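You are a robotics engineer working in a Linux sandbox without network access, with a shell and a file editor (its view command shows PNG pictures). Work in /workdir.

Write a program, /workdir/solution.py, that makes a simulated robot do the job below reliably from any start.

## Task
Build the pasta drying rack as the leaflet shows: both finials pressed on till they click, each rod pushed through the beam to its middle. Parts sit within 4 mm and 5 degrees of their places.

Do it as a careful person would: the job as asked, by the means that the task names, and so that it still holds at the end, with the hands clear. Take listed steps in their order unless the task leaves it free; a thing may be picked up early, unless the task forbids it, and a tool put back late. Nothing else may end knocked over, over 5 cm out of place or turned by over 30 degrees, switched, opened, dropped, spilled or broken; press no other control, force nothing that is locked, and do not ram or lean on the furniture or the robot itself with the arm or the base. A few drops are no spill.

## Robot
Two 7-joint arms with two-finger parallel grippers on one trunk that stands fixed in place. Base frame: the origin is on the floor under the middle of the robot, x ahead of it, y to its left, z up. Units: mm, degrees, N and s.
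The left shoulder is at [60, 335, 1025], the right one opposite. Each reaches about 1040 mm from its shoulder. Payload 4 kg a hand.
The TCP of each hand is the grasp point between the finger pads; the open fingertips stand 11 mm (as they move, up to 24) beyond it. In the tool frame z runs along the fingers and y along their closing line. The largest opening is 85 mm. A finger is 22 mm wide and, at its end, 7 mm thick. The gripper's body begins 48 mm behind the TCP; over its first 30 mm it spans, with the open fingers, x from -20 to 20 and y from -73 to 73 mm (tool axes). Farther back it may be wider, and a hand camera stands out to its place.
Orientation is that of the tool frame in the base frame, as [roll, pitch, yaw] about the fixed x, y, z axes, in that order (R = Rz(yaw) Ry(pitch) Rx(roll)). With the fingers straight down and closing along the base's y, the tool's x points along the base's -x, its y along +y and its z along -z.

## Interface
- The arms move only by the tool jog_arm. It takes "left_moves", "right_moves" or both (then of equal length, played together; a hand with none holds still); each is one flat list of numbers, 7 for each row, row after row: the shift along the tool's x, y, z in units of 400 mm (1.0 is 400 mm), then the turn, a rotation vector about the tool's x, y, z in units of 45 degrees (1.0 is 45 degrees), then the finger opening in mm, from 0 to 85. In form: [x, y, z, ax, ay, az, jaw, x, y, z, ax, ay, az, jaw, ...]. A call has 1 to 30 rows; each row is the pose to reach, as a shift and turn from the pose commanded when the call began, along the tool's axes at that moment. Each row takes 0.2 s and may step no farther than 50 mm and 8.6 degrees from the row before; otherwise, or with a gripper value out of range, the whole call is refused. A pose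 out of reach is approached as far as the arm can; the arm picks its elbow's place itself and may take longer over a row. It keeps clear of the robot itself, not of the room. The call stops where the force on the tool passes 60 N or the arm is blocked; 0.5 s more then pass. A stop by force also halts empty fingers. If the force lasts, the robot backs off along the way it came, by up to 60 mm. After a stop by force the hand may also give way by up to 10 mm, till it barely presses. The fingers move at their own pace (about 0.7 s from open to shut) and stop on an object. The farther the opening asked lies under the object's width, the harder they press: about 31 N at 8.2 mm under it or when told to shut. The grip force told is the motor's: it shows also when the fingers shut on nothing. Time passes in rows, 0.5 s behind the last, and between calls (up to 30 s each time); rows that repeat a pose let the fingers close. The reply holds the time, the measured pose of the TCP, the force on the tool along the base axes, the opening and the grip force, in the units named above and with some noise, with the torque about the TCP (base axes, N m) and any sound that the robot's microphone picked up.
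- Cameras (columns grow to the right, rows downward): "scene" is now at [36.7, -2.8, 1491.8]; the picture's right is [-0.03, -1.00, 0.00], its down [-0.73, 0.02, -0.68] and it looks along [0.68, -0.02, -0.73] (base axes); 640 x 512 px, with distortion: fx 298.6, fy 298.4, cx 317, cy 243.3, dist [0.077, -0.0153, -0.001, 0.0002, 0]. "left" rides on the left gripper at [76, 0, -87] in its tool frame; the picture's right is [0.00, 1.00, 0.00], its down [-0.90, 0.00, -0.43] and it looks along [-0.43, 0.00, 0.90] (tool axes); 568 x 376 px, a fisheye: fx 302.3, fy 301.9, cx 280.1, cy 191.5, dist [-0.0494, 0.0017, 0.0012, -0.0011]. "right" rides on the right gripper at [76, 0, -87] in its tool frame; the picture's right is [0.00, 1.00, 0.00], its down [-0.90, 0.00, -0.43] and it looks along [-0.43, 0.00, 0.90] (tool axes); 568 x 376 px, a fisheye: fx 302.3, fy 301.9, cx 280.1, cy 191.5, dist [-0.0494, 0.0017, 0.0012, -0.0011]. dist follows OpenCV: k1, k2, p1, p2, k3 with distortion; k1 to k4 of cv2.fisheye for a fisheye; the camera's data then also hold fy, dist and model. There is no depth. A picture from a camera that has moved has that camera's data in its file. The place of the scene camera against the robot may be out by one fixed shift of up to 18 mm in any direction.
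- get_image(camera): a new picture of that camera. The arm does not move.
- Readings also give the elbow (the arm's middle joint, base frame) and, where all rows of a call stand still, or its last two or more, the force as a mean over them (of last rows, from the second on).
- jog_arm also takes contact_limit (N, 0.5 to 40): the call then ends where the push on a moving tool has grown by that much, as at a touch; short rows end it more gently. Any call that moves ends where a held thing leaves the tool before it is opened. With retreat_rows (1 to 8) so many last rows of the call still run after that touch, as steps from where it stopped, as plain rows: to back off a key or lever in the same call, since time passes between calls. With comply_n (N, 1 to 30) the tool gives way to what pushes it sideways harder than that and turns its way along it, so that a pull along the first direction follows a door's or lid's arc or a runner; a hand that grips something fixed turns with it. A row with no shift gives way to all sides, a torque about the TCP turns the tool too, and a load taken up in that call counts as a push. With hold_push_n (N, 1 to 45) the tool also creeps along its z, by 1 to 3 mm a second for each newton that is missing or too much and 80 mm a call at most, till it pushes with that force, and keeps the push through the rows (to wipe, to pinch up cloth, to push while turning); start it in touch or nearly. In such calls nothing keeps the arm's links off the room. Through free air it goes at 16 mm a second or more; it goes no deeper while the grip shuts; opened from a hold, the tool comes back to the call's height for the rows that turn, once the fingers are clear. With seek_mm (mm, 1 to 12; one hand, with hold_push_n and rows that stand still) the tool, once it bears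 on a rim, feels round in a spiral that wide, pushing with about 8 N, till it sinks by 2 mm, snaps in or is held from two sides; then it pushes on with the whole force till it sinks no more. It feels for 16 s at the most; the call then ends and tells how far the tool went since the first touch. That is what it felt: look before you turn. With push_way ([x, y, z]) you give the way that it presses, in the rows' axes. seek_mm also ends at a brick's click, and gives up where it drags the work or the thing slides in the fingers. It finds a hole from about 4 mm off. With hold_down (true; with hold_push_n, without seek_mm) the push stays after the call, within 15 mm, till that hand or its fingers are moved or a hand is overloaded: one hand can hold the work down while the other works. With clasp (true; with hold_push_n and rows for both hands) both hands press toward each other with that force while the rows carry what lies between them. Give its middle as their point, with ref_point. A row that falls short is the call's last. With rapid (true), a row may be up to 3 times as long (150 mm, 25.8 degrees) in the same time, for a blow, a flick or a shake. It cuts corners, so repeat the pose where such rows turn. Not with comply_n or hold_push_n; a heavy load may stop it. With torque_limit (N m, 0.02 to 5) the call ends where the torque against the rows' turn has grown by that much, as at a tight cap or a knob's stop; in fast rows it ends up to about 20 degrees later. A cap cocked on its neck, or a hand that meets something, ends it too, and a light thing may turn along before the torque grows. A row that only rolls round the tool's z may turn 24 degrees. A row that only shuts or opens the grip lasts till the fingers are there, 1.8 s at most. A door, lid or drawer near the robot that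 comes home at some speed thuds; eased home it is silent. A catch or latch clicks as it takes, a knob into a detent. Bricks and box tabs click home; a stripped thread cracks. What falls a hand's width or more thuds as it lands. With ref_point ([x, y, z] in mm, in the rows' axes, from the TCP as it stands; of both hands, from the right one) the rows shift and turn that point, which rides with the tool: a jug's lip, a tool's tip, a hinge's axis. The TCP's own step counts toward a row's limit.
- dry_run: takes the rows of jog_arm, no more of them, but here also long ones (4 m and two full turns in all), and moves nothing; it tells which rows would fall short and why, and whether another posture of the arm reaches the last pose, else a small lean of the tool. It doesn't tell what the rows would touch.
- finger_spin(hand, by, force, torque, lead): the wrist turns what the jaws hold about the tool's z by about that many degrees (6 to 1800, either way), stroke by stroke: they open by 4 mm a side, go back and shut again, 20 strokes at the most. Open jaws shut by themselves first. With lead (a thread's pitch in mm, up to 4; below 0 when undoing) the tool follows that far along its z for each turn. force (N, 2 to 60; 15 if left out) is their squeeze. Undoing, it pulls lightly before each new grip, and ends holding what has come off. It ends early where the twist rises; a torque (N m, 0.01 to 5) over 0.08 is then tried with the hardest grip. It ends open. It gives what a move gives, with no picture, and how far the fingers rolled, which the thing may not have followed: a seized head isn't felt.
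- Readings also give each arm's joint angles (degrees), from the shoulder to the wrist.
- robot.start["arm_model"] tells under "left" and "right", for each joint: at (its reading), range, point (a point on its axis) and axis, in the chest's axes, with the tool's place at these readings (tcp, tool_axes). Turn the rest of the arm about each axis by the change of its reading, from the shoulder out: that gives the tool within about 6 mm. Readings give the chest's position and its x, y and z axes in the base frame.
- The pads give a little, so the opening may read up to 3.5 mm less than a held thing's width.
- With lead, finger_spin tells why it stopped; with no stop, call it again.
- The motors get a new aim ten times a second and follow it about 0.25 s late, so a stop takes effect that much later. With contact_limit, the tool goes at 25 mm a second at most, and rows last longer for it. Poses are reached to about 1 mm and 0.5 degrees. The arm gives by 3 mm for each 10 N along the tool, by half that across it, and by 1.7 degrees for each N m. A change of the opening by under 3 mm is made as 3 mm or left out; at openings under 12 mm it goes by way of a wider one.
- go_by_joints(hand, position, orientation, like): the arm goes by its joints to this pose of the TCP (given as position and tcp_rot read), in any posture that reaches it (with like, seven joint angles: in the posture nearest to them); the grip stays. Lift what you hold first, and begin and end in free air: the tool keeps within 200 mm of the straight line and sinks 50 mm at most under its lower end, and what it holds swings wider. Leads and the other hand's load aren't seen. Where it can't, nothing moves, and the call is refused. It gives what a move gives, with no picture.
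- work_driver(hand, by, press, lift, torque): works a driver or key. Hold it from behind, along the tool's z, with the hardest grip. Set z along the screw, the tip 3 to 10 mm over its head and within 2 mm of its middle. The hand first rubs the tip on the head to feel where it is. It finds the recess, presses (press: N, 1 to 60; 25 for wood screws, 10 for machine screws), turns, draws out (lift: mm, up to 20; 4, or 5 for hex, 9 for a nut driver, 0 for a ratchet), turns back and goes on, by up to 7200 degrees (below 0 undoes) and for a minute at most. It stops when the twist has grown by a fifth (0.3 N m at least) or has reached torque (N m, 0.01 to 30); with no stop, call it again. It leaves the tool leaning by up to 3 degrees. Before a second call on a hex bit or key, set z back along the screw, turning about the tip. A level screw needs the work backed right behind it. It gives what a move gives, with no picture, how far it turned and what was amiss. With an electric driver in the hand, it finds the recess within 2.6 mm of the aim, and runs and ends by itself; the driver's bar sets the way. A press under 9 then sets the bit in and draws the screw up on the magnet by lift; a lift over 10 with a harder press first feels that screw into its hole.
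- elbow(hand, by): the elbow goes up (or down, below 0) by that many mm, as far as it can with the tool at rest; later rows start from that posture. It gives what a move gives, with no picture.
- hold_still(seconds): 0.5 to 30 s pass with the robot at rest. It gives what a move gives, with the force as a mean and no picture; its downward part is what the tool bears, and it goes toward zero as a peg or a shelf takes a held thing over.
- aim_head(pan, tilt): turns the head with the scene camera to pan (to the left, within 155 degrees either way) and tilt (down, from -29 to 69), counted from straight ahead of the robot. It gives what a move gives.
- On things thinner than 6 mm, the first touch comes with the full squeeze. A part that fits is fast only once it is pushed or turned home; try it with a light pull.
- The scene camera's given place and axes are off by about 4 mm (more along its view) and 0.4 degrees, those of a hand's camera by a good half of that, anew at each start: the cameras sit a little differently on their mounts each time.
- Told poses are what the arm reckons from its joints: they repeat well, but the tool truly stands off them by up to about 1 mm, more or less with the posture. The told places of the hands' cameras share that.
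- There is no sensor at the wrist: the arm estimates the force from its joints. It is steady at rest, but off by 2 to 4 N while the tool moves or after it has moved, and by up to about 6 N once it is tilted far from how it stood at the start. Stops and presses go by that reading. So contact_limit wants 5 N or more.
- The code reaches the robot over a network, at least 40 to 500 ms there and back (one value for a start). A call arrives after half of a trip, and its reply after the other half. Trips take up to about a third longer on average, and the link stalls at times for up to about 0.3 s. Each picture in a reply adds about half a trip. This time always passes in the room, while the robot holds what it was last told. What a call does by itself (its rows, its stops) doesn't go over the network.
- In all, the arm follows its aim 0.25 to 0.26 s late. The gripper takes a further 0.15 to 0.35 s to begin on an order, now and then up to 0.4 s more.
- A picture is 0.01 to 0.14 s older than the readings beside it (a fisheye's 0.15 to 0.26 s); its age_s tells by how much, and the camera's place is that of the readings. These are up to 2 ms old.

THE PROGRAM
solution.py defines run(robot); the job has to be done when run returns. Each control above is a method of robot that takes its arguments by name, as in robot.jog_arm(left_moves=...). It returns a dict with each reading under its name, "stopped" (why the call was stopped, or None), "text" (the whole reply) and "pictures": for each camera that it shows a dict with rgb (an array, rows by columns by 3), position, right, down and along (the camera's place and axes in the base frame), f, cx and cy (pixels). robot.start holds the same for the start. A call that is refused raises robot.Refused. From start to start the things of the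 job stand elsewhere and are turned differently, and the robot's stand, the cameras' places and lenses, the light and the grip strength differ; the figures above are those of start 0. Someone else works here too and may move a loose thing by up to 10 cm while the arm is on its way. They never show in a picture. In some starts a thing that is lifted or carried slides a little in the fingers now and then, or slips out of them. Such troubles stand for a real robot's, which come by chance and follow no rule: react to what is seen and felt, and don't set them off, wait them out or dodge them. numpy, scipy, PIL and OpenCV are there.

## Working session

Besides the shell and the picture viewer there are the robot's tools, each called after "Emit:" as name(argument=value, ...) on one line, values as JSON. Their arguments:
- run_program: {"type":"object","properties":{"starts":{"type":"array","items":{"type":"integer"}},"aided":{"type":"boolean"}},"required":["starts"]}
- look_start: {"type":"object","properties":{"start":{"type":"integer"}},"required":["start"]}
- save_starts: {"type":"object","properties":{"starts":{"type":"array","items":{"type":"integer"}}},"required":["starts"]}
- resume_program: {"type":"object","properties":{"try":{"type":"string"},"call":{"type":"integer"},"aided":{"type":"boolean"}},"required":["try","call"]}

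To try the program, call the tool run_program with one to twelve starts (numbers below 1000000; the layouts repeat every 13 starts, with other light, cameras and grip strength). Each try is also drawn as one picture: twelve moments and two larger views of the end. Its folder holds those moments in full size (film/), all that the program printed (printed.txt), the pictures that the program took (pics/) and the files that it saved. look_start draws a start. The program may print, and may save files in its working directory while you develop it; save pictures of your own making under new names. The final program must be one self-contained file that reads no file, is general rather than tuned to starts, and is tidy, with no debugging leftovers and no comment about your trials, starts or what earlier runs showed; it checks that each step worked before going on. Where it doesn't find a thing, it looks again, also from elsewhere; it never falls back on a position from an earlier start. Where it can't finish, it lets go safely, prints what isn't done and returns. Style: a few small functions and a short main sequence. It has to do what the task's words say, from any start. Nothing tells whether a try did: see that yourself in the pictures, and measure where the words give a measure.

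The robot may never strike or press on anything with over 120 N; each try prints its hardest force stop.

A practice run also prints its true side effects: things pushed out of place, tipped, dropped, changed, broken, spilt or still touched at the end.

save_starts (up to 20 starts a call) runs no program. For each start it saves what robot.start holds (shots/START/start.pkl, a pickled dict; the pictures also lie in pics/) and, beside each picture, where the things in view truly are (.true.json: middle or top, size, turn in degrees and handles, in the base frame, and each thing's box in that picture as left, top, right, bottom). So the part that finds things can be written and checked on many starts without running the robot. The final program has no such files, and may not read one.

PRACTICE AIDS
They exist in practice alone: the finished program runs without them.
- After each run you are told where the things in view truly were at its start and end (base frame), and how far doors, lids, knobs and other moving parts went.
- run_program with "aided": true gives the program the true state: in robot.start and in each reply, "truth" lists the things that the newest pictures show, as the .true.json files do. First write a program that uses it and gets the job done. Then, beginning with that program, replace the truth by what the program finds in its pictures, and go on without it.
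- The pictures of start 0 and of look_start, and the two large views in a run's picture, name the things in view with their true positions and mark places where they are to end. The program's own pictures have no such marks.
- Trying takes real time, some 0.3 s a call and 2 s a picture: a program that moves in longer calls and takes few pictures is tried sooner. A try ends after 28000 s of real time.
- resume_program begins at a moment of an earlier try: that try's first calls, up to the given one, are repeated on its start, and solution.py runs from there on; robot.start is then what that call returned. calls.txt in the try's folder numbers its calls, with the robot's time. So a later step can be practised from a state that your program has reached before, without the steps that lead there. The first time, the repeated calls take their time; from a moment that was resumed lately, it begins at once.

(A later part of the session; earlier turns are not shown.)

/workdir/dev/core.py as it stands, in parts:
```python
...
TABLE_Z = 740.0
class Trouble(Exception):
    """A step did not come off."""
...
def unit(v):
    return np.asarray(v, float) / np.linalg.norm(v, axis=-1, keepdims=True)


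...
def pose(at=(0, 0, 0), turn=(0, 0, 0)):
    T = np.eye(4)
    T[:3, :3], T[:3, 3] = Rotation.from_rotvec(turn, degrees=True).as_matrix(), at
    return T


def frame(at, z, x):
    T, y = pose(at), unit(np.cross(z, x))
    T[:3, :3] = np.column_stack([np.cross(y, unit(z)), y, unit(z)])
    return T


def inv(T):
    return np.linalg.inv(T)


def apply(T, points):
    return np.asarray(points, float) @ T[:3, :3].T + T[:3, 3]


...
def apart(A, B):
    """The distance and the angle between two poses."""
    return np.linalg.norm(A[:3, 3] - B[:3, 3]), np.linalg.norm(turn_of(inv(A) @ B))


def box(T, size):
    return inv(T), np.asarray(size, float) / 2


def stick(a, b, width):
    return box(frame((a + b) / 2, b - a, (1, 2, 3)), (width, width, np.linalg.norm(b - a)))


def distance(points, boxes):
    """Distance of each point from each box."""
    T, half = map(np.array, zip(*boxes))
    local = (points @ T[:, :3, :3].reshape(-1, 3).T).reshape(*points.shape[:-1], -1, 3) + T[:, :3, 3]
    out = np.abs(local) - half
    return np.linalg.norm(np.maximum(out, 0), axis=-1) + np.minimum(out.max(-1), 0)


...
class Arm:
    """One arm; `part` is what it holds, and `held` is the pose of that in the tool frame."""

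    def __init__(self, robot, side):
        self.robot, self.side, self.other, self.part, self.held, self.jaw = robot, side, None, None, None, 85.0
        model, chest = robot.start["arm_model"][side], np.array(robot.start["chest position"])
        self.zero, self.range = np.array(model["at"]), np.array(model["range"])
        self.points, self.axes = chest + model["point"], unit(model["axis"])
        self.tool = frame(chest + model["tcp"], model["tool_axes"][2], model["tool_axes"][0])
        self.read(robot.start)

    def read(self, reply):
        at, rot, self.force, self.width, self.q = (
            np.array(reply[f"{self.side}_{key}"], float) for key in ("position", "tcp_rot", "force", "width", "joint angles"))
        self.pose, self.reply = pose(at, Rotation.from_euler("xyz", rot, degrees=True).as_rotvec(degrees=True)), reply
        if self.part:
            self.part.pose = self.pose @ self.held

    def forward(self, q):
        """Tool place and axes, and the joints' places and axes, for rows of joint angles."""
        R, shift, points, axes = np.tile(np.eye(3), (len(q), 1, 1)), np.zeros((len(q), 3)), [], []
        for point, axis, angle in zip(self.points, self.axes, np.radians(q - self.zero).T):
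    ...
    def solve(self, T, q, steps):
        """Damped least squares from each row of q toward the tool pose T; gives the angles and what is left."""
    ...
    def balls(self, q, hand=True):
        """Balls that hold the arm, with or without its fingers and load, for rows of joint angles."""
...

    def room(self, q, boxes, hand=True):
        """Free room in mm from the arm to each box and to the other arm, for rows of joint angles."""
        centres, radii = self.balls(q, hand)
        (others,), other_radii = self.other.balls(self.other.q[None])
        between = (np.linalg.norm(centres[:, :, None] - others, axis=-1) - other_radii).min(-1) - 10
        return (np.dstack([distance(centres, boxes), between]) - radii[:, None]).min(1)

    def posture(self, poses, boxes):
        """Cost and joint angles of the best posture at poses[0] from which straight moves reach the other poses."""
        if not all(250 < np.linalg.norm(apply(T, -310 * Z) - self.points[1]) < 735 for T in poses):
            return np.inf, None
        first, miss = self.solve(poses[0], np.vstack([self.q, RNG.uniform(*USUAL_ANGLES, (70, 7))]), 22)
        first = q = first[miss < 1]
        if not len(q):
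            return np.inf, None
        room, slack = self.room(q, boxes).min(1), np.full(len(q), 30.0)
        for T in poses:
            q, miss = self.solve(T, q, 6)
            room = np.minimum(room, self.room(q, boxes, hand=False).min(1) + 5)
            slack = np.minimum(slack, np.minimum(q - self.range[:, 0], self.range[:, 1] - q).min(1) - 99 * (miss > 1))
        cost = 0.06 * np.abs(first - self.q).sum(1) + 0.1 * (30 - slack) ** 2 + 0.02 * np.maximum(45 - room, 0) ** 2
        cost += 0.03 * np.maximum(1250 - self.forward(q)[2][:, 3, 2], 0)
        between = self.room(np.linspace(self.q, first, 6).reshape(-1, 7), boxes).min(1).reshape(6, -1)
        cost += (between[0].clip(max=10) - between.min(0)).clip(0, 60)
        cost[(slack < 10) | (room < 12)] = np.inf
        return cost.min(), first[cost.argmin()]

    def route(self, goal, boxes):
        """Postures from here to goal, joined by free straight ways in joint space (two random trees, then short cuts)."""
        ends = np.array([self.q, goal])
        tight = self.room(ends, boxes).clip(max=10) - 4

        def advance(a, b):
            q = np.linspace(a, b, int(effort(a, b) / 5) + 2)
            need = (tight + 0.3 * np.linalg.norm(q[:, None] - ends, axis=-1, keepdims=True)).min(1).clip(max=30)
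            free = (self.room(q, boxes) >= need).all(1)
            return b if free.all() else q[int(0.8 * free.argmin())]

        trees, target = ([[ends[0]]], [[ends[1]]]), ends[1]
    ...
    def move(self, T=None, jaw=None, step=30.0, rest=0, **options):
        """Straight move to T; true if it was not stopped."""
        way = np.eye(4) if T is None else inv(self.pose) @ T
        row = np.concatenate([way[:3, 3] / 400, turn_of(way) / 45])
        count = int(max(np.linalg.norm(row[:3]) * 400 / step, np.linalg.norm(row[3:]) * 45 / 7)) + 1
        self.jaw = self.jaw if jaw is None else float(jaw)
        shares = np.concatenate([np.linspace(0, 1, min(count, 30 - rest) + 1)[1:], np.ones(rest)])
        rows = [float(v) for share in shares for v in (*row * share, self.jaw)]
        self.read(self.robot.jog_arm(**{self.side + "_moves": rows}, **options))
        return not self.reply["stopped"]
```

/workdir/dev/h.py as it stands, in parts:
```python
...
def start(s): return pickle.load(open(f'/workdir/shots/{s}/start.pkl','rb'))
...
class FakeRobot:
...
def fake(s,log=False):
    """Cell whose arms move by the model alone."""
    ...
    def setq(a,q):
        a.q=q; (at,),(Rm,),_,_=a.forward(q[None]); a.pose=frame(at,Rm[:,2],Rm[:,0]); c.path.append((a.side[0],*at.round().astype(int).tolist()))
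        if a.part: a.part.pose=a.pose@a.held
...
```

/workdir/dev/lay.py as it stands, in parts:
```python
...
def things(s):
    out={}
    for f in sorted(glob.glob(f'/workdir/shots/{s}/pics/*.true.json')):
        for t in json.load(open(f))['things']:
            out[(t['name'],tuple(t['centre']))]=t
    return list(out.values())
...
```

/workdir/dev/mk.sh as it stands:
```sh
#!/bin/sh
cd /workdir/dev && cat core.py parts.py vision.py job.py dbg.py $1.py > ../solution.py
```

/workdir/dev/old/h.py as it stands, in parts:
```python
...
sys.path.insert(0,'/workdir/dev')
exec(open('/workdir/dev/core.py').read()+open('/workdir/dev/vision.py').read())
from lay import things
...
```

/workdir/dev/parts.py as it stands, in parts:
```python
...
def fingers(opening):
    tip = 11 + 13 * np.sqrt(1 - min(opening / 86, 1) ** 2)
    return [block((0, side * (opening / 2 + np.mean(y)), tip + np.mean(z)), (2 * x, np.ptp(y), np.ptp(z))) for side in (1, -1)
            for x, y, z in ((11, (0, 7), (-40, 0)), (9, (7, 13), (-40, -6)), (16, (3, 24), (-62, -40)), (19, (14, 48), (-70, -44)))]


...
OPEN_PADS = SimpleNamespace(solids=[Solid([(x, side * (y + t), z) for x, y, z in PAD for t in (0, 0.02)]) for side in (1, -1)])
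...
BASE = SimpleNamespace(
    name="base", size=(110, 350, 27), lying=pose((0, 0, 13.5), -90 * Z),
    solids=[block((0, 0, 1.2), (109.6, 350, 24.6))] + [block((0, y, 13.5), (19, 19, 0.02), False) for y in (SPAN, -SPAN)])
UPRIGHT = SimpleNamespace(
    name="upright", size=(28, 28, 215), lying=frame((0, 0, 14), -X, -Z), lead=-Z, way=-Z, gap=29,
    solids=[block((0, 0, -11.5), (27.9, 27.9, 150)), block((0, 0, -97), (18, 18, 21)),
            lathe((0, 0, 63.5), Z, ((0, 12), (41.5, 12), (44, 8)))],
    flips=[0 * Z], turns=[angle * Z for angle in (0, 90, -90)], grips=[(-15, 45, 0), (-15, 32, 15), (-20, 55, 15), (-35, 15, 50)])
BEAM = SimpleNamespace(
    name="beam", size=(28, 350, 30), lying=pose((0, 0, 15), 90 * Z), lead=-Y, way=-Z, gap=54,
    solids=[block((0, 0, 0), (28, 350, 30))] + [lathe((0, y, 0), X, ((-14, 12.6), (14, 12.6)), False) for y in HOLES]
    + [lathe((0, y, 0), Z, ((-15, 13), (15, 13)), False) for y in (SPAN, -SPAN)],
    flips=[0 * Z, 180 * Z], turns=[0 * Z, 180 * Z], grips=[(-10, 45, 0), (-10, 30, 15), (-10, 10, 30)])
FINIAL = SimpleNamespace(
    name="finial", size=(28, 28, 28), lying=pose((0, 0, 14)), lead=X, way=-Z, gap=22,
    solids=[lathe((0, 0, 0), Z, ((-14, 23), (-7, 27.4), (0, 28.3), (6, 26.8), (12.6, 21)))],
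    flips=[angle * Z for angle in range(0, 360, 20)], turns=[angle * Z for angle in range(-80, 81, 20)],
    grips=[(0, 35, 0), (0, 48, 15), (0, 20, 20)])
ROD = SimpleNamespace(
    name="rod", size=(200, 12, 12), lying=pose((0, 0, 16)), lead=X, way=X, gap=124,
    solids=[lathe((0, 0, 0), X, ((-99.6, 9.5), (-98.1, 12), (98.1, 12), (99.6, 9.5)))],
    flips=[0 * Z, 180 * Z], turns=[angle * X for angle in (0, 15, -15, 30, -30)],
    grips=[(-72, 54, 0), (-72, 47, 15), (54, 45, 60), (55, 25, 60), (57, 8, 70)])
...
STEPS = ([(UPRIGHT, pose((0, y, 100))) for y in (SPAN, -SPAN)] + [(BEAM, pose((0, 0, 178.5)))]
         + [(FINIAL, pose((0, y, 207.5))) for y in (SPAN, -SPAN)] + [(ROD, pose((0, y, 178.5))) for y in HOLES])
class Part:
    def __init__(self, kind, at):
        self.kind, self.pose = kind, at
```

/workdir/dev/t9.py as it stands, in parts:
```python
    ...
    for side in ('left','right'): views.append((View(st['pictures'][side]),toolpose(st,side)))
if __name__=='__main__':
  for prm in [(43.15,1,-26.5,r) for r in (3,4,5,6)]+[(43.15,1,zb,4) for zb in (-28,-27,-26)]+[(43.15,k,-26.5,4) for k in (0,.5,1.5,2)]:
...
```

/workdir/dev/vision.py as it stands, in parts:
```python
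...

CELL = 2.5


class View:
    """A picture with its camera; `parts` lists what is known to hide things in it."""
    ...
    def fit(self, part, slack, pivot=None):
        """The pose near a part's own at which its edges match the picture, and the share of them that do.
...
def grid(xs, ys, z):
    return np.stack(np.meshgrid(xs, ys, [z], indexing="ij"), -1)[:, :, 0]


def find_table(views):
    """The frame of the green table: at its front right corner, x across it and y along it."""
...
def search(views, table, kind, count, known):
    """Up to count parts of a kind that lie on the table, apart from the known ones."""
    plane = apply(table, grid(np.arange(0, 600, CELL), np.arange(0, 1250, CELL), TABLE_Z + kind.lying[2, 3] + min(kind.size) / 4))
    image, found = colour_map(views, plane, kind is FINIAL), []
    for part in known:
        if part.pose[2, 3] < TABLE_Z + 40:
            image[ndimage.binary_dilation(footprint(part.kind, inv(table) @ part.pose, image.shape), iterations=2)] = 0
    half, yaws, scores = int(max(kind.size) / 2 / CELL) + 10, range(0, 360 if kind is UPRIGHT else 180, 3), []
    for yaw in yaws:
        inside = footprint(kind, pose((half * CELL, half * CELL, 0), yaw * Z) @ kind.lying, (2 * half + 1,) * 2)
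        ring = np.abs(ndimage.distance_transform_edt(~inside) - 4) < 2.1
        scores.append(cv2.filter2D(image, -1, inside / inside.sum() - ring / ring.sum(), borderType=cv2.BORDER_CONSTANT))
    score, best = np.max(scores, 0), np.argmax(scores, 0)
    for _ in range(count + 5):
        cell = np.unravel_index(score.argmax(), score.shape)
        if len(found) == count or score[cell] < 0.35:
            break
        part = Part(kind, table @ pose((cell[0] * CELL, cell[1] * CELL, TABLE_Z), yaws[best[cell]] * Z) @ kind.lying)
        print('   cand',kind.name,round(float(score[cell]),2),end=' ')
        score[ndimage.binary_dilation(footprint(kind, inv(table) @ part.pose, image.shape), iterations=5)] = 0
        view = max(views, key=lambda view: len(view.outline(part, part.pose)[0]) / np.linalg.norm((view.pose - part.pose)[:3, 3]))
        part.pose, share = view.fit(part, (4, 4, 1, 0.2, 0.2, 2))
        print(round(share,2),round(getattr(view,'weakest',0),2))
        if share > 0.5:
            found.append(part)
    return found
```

View /workdir/pics/a.png

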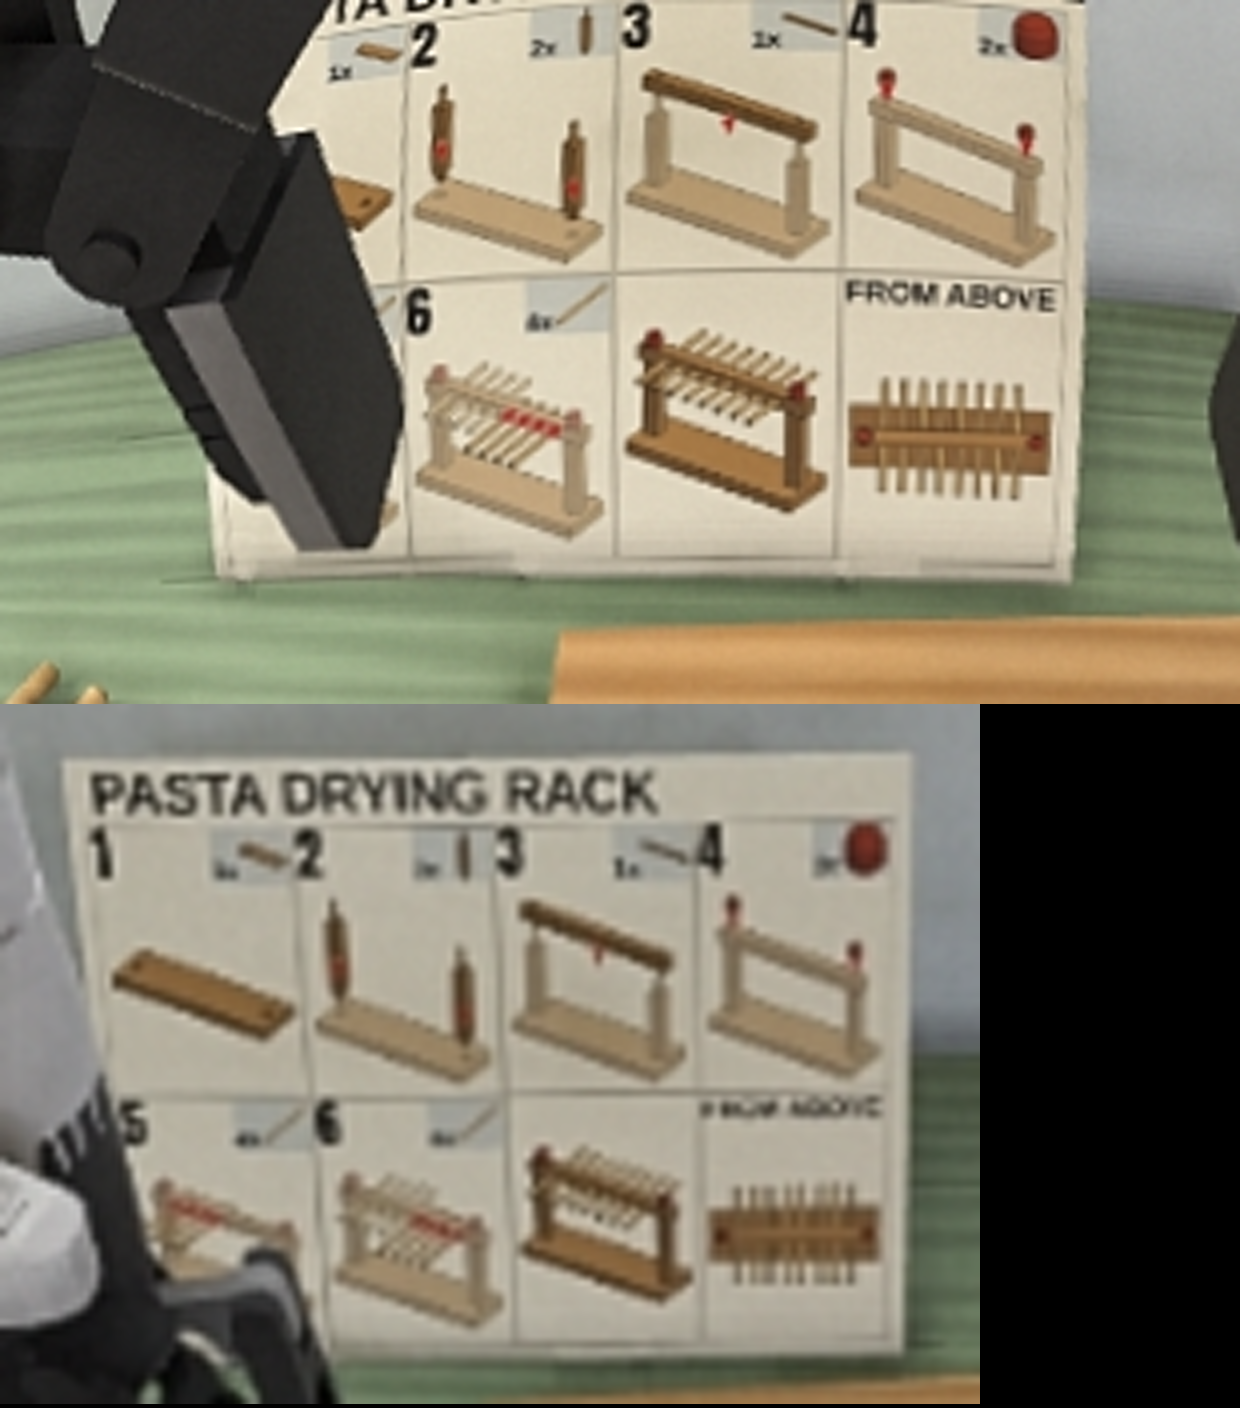

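```bash
cd /workdir/dev; python3 - <<'E'
import re
s=open('core.py').read()
s=s.replace('''    """One arm; `part` is what it holds, and `held` is the pose of that in the tool frame."""

    def __init__(self, robot, side):
        self.robot, self.side, self.other, self.part, self.held, self.jaw = robot, side, None, None, None, 85.0
''','''    """One arm.  part: what it holds, at the pose `held` in the tool frame.  stand: its posture while the other works.
    exits: the poses by which it can back out of where it is, last first."""

    def __init__(self, robot, side):
        self.robot, self.side, self.part, self.jaw, self.exits = robot, side, None, 85.0, []
''')
s=s.replace('''        if self.part:
            self.part.pose = self.pose @ self.held
''','''        if self.part:
            self.part.pose = self.pose @ self.held
            if self.width < min(self.part.kind.size) - 6:
                self.part = None
                raise Trouble(f"the {self.side} hand has lost its part")
''')
s=s.replace('''    def room(self, q, boxes, hand=True):
        """Free room in mm from the arm to each box and to the other arm, for rows of joint angles."""
        centres, radii = self.balls(q, hand)
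        (others,), other_radii = self.other.balls(self.other.q[None])
''','''    def room(self, q, boxes, other, hand=True):
        """Free room in mm from the arm to each box and to the other arm in a posture, for rows of joint angles."""
        centres, radii = self.balls(q, hand)
        (others,), other_radii = self.other.balls(other[None], hand)
''')
s=s.replace("room, slack = self.room(q, boxes).min(1), np.full(len(q), 30.0)","room, slack = self.room(q, boxes, self.other.stand).min(1), np.full(len(q), 30.0)")
s=s.replace("self.room(q, boxes, hand=False)","self.room(q, boxes, self.other.stand, hand=False)")
s=s.replace("reshape(-1, 7), boxes).min(1).reshape(6, -1)","reshape(-1, 7), boxes, self.other.stand).min(1).reshape(6, -1)")
s=s.replace("tight = self.room(ends, boxes)","tight = self.room(ends, boxes, self.other.q)")
s=s.replace("free = (self.room(q, boxes) >= need)","free = (self.room(q, boxes, self.other.q) >= need)")
s=s.replace('''        self.read(self.robot.jog_arm(**{self.side + "_moves": rows}, **options))
        return not self.reply["stopped"]
''','''        self.read(self.robot.jog_arm(**{self.side + "_moves": rows}, **options))
        return not self.reply["stopped"]

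    def go(self, T, **options):
        """A straight move that has to arrive."""
        if not self.move(T, **options) or apart(T, self.pose)[0] > 4:
            raise Trouble(f"the {self.side} hand was held up: {self.reply['stopped']}")

    def grasp(self, part, T):
        """Shut the fingers on a part for which T is the tool's pose."""
        self.move(jaw=0)
        if abs(self.width - min(part.kind.size)) > 4.5:
            self.release(min(part.kind.size) + 10)
            raise Trouble(f"the fingers missed the {part.kind.name}")
        self.part, self.held = part, inv(T) @ part.pose

    def release(self, opening):
        self.part = None
        self.move(jaw=opening)

    def back_out(self):
        while self.exits:
            self.move(self.exits.pop(), step=15)
''')
open('core.py','w').write(s)
s=open('vision.py').read()
s=s.replace("        print('   cand',kind.name,round(float(score[cell]),2),end=' ')\n","").replace("        print(round(share,2),round(getattr(view,'weakest',0),2))\n","").replace("if share > 0.5:","if share > 0.7:")
s=s.replace("view.fit(part, (4, 4, 1, 0.2, 0.2, 2))","view.fit(part, LYING)").replace("CELL = 2.5\n","CELL = 2.5\nLYING = (4, 4, 1, 0.2, 0.2, 2)\n")
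open('vision.py','w').write(s)
s=open('parts.py').read()
s=s.replace("way=-Z, gap=29,","way=-Z, gap=29, off=60,").replace("way=-Z, gap=54,","way=-Z, gap=54, off=110,").replace("way=-Z, gap=22,","way=-Z, gap=22, off=60,").replace("way=X, gap=124,","way=X, gap=124, off=60,")
s=s.replace('''    def __init__(self, kind, at):
        self.kind, self.pose = kind, at
''','''    """A part, its pose, and its seat once it is built in."""

    def __init__(self, kind, at, seat=None):
        self.kind, self.pose, self.seat = kind, at, seat
''')
open('parts.py','w').write(s)
E
cat > job.py <<'E'


# ---------------------------------------------------------------- the workplace

BRANCHES = (((-399, 52, 1355), (-219, 199, 1267)), ((-345, 36, 1422), (-134, 152, 1455)), ((-345, 36, 1422), (-209, 103, 1626)),
            ((-304, 2, 968), (-132, 120, 935)), ((-304, 2, 968), (-82, 15, 1030)), ((-345, 36, 1422), (-519, -43, 1100)))
SURVEY = (((230, 910), (230, 590), (230, 270)), ((110, 750), (110, 430), (380, 430), (380, 750)), ((230, 1100), (230, 100)))


def furniture(table):
    """Boxes to keep out of: the table, the wall, the leaflets, other people's things, the plant and the robot's head."""
    zones = ((pose((357, 1300, 640)), (715, 2600, 200)), (pose((800, 1000, 1300)), (300, 3000, 1200)),
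             (pose((405, 1450, 740), 20 * Y) @ pose((150, 0, 140)), (300, 2300, 300)), (pose((357, 1900, 800)), (715, 1400, 140)))
    return ([box(table @ T, size) for T, size in zones] + [stick(*apply(table, ends), 50) for ends in BRANCHES]
            + [box(pose((-30, 0, 1200)), (140, 140, 900)), box(pose((0, 0, 1530)), (260, 260, 200))])


def cheapest(options, price):
    """Of (cost so far, ...) options, the one for which that cost and price(...) come to the least; with its plan."""
    best = np.inf, None
    for cost, *option in sorted(options, key=lambda option: option[0]):
        if cost + 20 < best[0]:
            more, plan = price(*option)
            best = min(best, (cost + more, plan), key=lambda pair: pair[0])
    return best


class Cell:
    """The robot and what it knows of the table: the loose parts, and the built ones from the base on."""

    def __init__(self, robot):
        self.robot, self.loose, self.built = robot, [], []
        self.arms = left, right = Arm(robot, "left"), Arm(robot, "right")
        left.other, right.other, left.stand, right.stand = right, left, left.q, right.q
        self.table = self.locate_table()
        self.fixed = furniture(self.table)
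        for arm in self.arms:
            self.calibrate(arm, robot.start["pictures"][arm.side])
            arm.home = arm.stand = self.resting_posture(arm)

    def locate_table(self):
        views, (pan, tilt) = [View(self.robot.start["pictures"]["scene"])], self.robot.start["head pan, tilt"]
        for turn in (-25, 25, -50):
            self.robot.aim_head(pan=pan + turn, tilt=45)
            self.robot.hold_still(seconds=0.5)
            views.append(View(self.robot.get_image(camera="scene")["pictures"]["scene"]))
            table = find_table(views)
            if table is not None:
                return table
        raise Trouble("the table is not in sight")

    def calibrate(self, arm, picture):
        """Find how the hand's camera sits on its mount, from the open finger pads in its picture."""
        view = View(picture)
        pads, share = view.fit(Part(OPEN_PADS, arm.pose), (3, 3, 3, 0.1, 0.1, 0.1), arm.pose)
        arm.mount = inv(view.pose) @ arm.pose @ inv(pads) @ view.pose if share > 0.6 else np.eye(4)

    def boxes(self, *but):
        return self.fixed + [box(part.pose, part.kind.size) for part in self.loose + self.built if part not in but]

    def fingers_fit(self, T, opening, *but):
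        marks = np.concatenate([solid.marks[:, 0] for solid in fingers(opening)])
        return distance(apply(T, marks), self.boxes(*but)).min() > 1.5

    def reach(self, arm, poses):
        cost, q = arm.posture(poses, self.boxes())
        return cost, SimpleNamespace(arm=arm, q=q, poses=poses)

    def travel(self, arm, q):
        """Bring an arm to a posture, once the other one is out of its way."""
        boxes = self.boxes() + [box(self.table @ pose((357, 1300, 740)), (715, 2600, 70))]
        if np.abs(arm.other.q - arm.other.stand).max() > 15:
            arm.other.travel(arm.other.stand, boxes)
        arm.travel(q, boxes)

    def resting_posture(self, arm):
        """A posture near the arm's own, with the hand on its own side and away from the work."""
        work, options = apply(self.table, (300, 590, 1030)), []
        for shift in grid(range(-300, 201, 100), range(-300, 301, 100), 0).reshape(-1, 3):
            at = arm.pose[:3, 3] * (1, 1, 0) + shift + 1030 * Z
            cost = 0.3 * max(540 - np.linalg.norm(at - work), 0) + 0.15 * max(380 - at[1] * np.sign(arm.points[1, 1]), 0)
            options.append((cost + 0.1 * np.linalg.norm(shift), arm, [frame(at, -Z, arm.pose[:3, 0])]))
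        plan = cheapest(options, self.reach)[1]
        return plan.q if plan else arm.q

    def look(self, arm):
        arm.read(self.robot.hold_still(seconds=0.5))
        hands = [Part(SimpleNamespace(solids=fingers(round(float(a.width)))), a.pose) for a in self.arms]
        held = [a.part for a in self.arms if a.part]
        picture = self.robot.get_image(camera=arm.side)["pictures"][arm.side]
        return View(picture, arm.mount, hands + held + self.loose + self.built)

    def face(self, spot, arms, yaw=0, lean=0):
        """Bring an empty hand's camera to bear on a spot, from about this way; gives the arm, if any gets there."""
        options = [(abs(turn) / 3 + abs(tilt - lean) + 0.05 * np.linalg.norm(spot[:3, 3] - arm.points[1]), arm,
                    [spot @ pose(turn=(yaw + turn) * Z) @ pose(turn=-tilt * Y) @ frame((-70, 0, 310), -Z, -X)])
                   for arm in arms if not arm.part for turn in (0, 20, -20, 40, -40, 60, -60) for tilt in (0, 15, 30, 45)]
        plan = cheapest(options, self.reach)[1]
        if plan:
            self.travel(plan.arm, plan.q)
            plan.arm.move(jaw=85)
            return plan.arm

    def place_rack(self, T):
        """Note that the base is at T; the built parts go with it."""
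        self.rack = T
        for part in self.built:
            part.pose = T @ part.seat

    def survey(self):
        """Look over the table, from more places if need be, until the base and every loose part are found."""
        views, used = [], self.built + [arm.part for arm in self.arms if arm.part]
        for spots in SURVEY:
            for spot in spots:
                arm = self.face(self.table @ pose((*spot, TABLE_Z + 30)), self.arms)
                views += [self.look(arm)] if arm else []
            self.loose, missing = [], 0
            for base in search(views, self.table, BASE, 1, [])[:1]:
                self.built = self.built or [Part(BASE, base.pose, np.eye(4))]
                self.place_rack(base.pose @ pose(turn=180 * Z * (base.pose[:3, 0] @ self.table[:3, 0] < 0)))
            for kind in (BEAM, UPRIGHT, FINIAL, ROD):
                count = sum(step[0] is kind for step in STEPS) - sum(part.kind is kind for part in used)
                found = search(views, self.table, kind, count, self.loose + self.built)
                self.loose, missing = self.loose + found, missing + count - len(found)
            if self.built and not missing:
                break
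        if not self.built:
            raise Trouble("the base is not in sight")


# ---------------------------------------------------------------- choosing part, hand and grip

ROD_STARTED = 95.0


def opening(kind):
    return min(kind.size) + 12


def taking(at, kind, grip):
    """Tool poses for a grip on a part that lies at this pose: looking, hovering, gripping and lifted."""
    lead, height = unit(at[:3, :3] @ kind.lead * (1, 1, 0)), max(TABLE_Z + 27.5 - at[2, 3], 13.5)
    T = frame(at[:3, 3] + grip[0] * lead + height * Z, -Z, lead) @ pose(turn=grip[1] * Y)
    return [pose(50 * Z) @ T @ pose(-50 * Z), pose(35 * Z) @ T, T, pose(90 * Z) @ T]


def short_of_home(kind, held):
    """How far before its seat a grip has to leave a part: a rod held by its front can only be started."""
    return ROD_STARTED if kind is ROD and inv(held)[0, 3] > 0 else 0


def seating(kind, held, seat):
    """Tool poses for seating a held part: standing off, before the seat, home, and drawn back."""
    before, home = (seat @ pose(-short * kind.way) @ inv(held) for short in (kind.gap, short_of_home(kind, held)))
    return [before @ pose(-kind.off * Z), before, home, home @ pose(-110 * Z)]


def plan_seating(cell, arm, kind, held, seat):
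    options = [(min(np.linalg.norm(turn), 90) / 4, arm, seating(kind, held, cell.rack @ seat @ pose(turn=turn))) for turn in kind.turns]
    return cheapest([option for option in options if cell.fingers_fit(option[2][2], opening(kind))], cell.reach)


def plan_taking(cell, parts, onward):
    """The best way to take one of the parts, the leftmost for choice; onward(arm, held) tells the cost of what follows."""
    known = {}

    def price(arm, part, at, grip):
        poses = taking(at, part.kind, grip)
        held = inv(poses[2]) @ at
        key = arm, grip, held[:3, :3].round().tobytes()
        if not cell.fingers_fit(poses[2], opening(part.kind), part) or known.get(key) == np.inf:
            return np.inf, None
        cost, plan = cell.reach(arm, poses)
        if cost < np.inf and key not in known:
            known[key] = onward(arm, held)
        plan.part, plan.at, plan.grip = part, at, grip
        return cost + known.get(key, 0), plan

    return cheapest([(grip[2] - 0.2 * part.pose[:3, 3] @ cell.table[:3, 1], arm, part, part.pose @ pose(turn=flip), grip)
                     for part in parts for arm in cell.arms for flip in part.kind.flips for grip in part.kind.grips], price)[1]


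def cross_grip(giver):
    """The pose, in the beam's frame, of the hand that takes it from the giver: across it, on its top and bottom."""
    side = np.sign(giver.points[1, 1])
    return frame((-4 * side, -45, 0), side * X, Y)


def plan_offer(cell, giver, held):
    """The best way to hold the beam out between the hands, rolled so that both come at it from above."""
    roll = pose(turn=45 * Y * np.sign(giver.points[1, 1]))

    def price(at):
        cost, plan = cell.reach(giver, [at @ inv(held), at @ inv(held) @ pose(-90 * Z)])
        return cost + cell.reach(giver.other, [at @ cross_grip(giver) @ pose(-back * Z) for back in (120, 0)])[0], plan

    return cheapest([(abs(y) / 5 + abs(yaw - 90), pose((x, y, z), yaw * Z) @ roll)
                     for x in (500, 600) for y in (0, 80, -80) for z in (950, 1050) for yaw in (90, 110, 70)], price)


def seating_cost(cell, kind, seat, arm, held):
    """What it costs to seat a part so held; the beam may change hands on the way."""
    cost = plan_seating(cell, arm, kind, held, seat)[0]
    if kind is BEAM and cost == np.inf:
        return 150 + plan_offer(cell, arm, held)[0] + plan_seating(cell, arm.other, kind, inv(cross_grip(arm)), seat)[0]
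    return cost
E
cat > t17.py <<'E'
from h import *
from functools import partial
def setup(s):
    c=fake(s)
    for a in c.arms: a.stand=a.q; a.move=lambda T=None,a=a,**k: moveq(c,a,T)
    for a in c.arms: a.home=a.stand=c.resting_posture(a)
    for t in things(s):
        for k in (BASE,BEAM,UPRIGHT,FINIAL,ROD):
            if k.name in t['name'] and 'rest' not in t['name']:
                at=np.array(t['centre'],float)
                if any(np.linalg.norm(p.pose[:2,3]-at[:2])<3 for p in c.loose+c.built): continue
                T=pose((at[0],at[1],740),t['yaw']*Z)@k.lying
                if k is BASE:
                    c.built=[Part(BASE,T,np.eye(4))]; c.place_rack(T@pose(turn=180*Z*(T[:3,0]@c.table[:3,0]<0)))
                else: c.loose.append(Part(k,T))
    return c
def moveq(c,a,T):
    if T is not None: c.setq(a,a.solve(T,a.q[None],15)[0][0])
def sim(c,s):
    out=[]; t0=time.time()
    for kind,seat in STEPS:
        t=time.time()
        p=plan_taking(c,[x for x in c.loose if x.kind is kind],partial(seating_cost,c,kind,seat))
        if not p: out.append(kind.name+' NONE'); c.built.append(Part(kind,c.rack@seat,seat)); continue
        a=p.arm; tag=f"{kind.name[0]}{a.side[0].upper()}{p.grip[:2]}"
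        try:
            c.travel(a,p.q)
            for T in p.poses[:3]: a.move(T)
            c.loose.remove(p.part); a.part,a.held=p.part,inv(p.poses[2])@p.at; a.move(p.poses[3])
            cost,pl=plan_seating(c,a,kind,a.held,seat)
            if not pl and kind is BEAM:
                cost,o=plan_offer(c,a,a.held); c.travel(a,o.q); a.stand=a.q; b=a.other
                G=p.part.pose@cross_grip(a); c2,o2=c.reach(b,[G@pose(-120*Z),G]); tag+=f'>{cost:.0f},{c2:.0f}'
                c.travel(b,o2.q); b.move(G); b.part,b.held=p.part,inv(cross_grip(a)); a.part=None; a.move(o.poses[1]); a.stand=a.home; a=b
                cost,pl=plan_seating(c,a,kind,a.held,seat)
            c.travel(a,pl.q)
            for T in pl.poses[:2]: a.move(T)
            if kind is BEAM:
                a.stand=a.q; w=c.face(c.rack@pose(170*Z),[a.other],-45*np.sign(a.other.points[1,1]),30); tag+=' W' if w else ' noW'; a.stand=a.home
            a.move(pl.poses[2]); a.part=None; a.move(pl.poses[3])
            tag+=f':{cost:.0f}'
        except (Trouble,AttributeError,TypeError) as e: tag+=' ERR '+str(e); a.part=None
        p.part.seat=seat; c.built.append(p.part); c.place_rack(c.rack)
        out.append(tag.replace(' ','') if 'ERR' not in tag else tag)
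    print(s,round(time.time()-t0),' '.join(out),flush=True)
if __name__=='__main__':
  for s in map(int,sys.argv[1:]):
    c=setup(s); print(s,len(c.loose),end=' '); sim(c,s)
E
export OMP_NUM_THREADS=1; (timeout 550 python3 t17.py 0 1 2 3 4 5 6 > o1.txt 2>&1 &  timeout 550 python3 t17.py 7 8 9 10 11 12 > o2.txt 2>&1; wait); cat o1.txt o2.txt
```

```text
0 13 0 30 uL(-15,32):28 uR(-15,32):33 bL(-10,30)>44,35W:37 fL(0,35):16 fR(0,35):13 rR(-72,54):18 rR(-72,54):18 rR(-72,54):19 rR(-72,54):26 rR(-72,54):23 rR(-72,54):31 rR(-72,54):41 rR(-72,47):30
1 13 1 35 uL(-15,45):22 uL(-15,32):37 bR(-10,10)>28,20W:44 fL(0,35):17 fL(0,48):13 rL(-72,47):20 rL(-72,47):27 rL(-72,47):21 rL(55,25):32 rR(-72,47):46 rR(-72,47):53 rR(55,25):27 rR(55,25):34
2 13 2 25 uL(-15,45):22 uL(-15,32):39 bL(-10,10)>26,17W:22 fL(0,35):13 fL(0,35):19 rL(-72,47):36 rL(-72,47):26 rL(-72,47):43 rL(55,25):34 rR(55,25):28 rR(55,25):25 rR(55,25):31 rR(55,25):27
3 13 3 32 uL(-15,45):25 uR(-15,32):34 bL(-10,30)>50,36W:32 fL(0,35):15 fR(0,35):14 rL(55,25):17 rL(55,25):26 rL(-72,47):31 rL(55,25):43 rR(-72,47):59 rR(-72,47):44 rR(-72,47):61 rR(54,45):29
4 13 4 26 uL(-15,32):21 uL(-15,32):31 bR(-10,45)W:53 fL(0,35):14 fL(0,35):16 rL(55,25):15 rL(55,25):24 rL(55,25):34 rL(55,25):37 rR(55,25):48 rR(55,25):45 rR(57,8):38 rR(55,25):36
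5 13 5 21 uL(-15,45):25 uR(-15,45):26 bL(-10,30)>50,36W:26 fL(0,35):19 fR(0,35):17 rL(-72,47):24 rL(-72,47):52 rL(54,45):34 rL(54,45):37 rR(-72,47):22 rR(-72,47):25 rR(55,25):25 rR(55,25):26
6 13 6 26 uL(-15,32):25 uL(-15,32):38 bR(-10,45)W:59 fL(0,35):16 fR(0,35):11 rR(-72,54):16 rR(-72,47):19 rR(-72,54):20 rR(-72,54):23 rR(-72,47):42 rR(-72,47):36 rR(55,25):27 rR(55,25):28
7 13 7 36 uL(-15,45):25 uR(-15,32):64 bR(-10,30)>24,13W:49 fL(0,35):12 fR(0,35):24 rL(-72,47):31 rL(-72,47):52 rL(54,45):33 rL(54,45):73 rR(-72,47):28 rR(-72,47):33 rR(-72,47):29 rR(55,25):17
8 13 8 23 uL(-15,45):24 uR(-15,32):29 bL(-10,30)>51,36W:47 fL(0,35):16 fR(0,35):13 rL(-72,47):30 rL(55,25):29 rL(55,25):29 rL(55,25):34 rR(-72,54):26 rR(-72,54):23 rR(-72,54):26 rR(-72,54):28
9 13 9 17 uL(-15,45):26 uR(-15,32):32 bL(-10,45)W:31 fR(0,35):10 fR(0,35):22 rL(-72,47):26 rL(-72,47):48 rL(55,25):26 rL(55,25):32 rR(55,25):20 rR(55,25):20 rR(55,25):20 rR(55,25):20
10 13 10 15 uL(-15,32):24 upright NONE bL(-10,10)>38,20W:24 fL(0,35):12 fR(0,35):9 rR(-72,54):18 rR(-72,47):19 rR(-72,54):26 rL(55,25):31 rR(-72,47):14 rR(-72,47):13 rR(-72,47):14 rR(55,25):24
11 13 11 18 uL(-15,32):27 uR(-15,45):25 bL(-10,45)W:47 fL(0,35):15 fR(0,35):19 rL(55,25):20 rL(55,25):30 rL(55,25):38 rL(55,25):45 rR(-72,47):21 rR(-72,47):33 rR(-72,47):19 rR(-72,54):50
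12 13 12 26 uL(-15,45):39 uL(-15,32):78 bL(-10,30)W:26 fL(0,35):26 fL(0,35):17 rL(55,25):36 rL(57,8):27 rL(57,8):24 rL(57,8):39 rL(57,8):30 rL(55,25):25 rL(55,25):23 rL(-72,47):40
```

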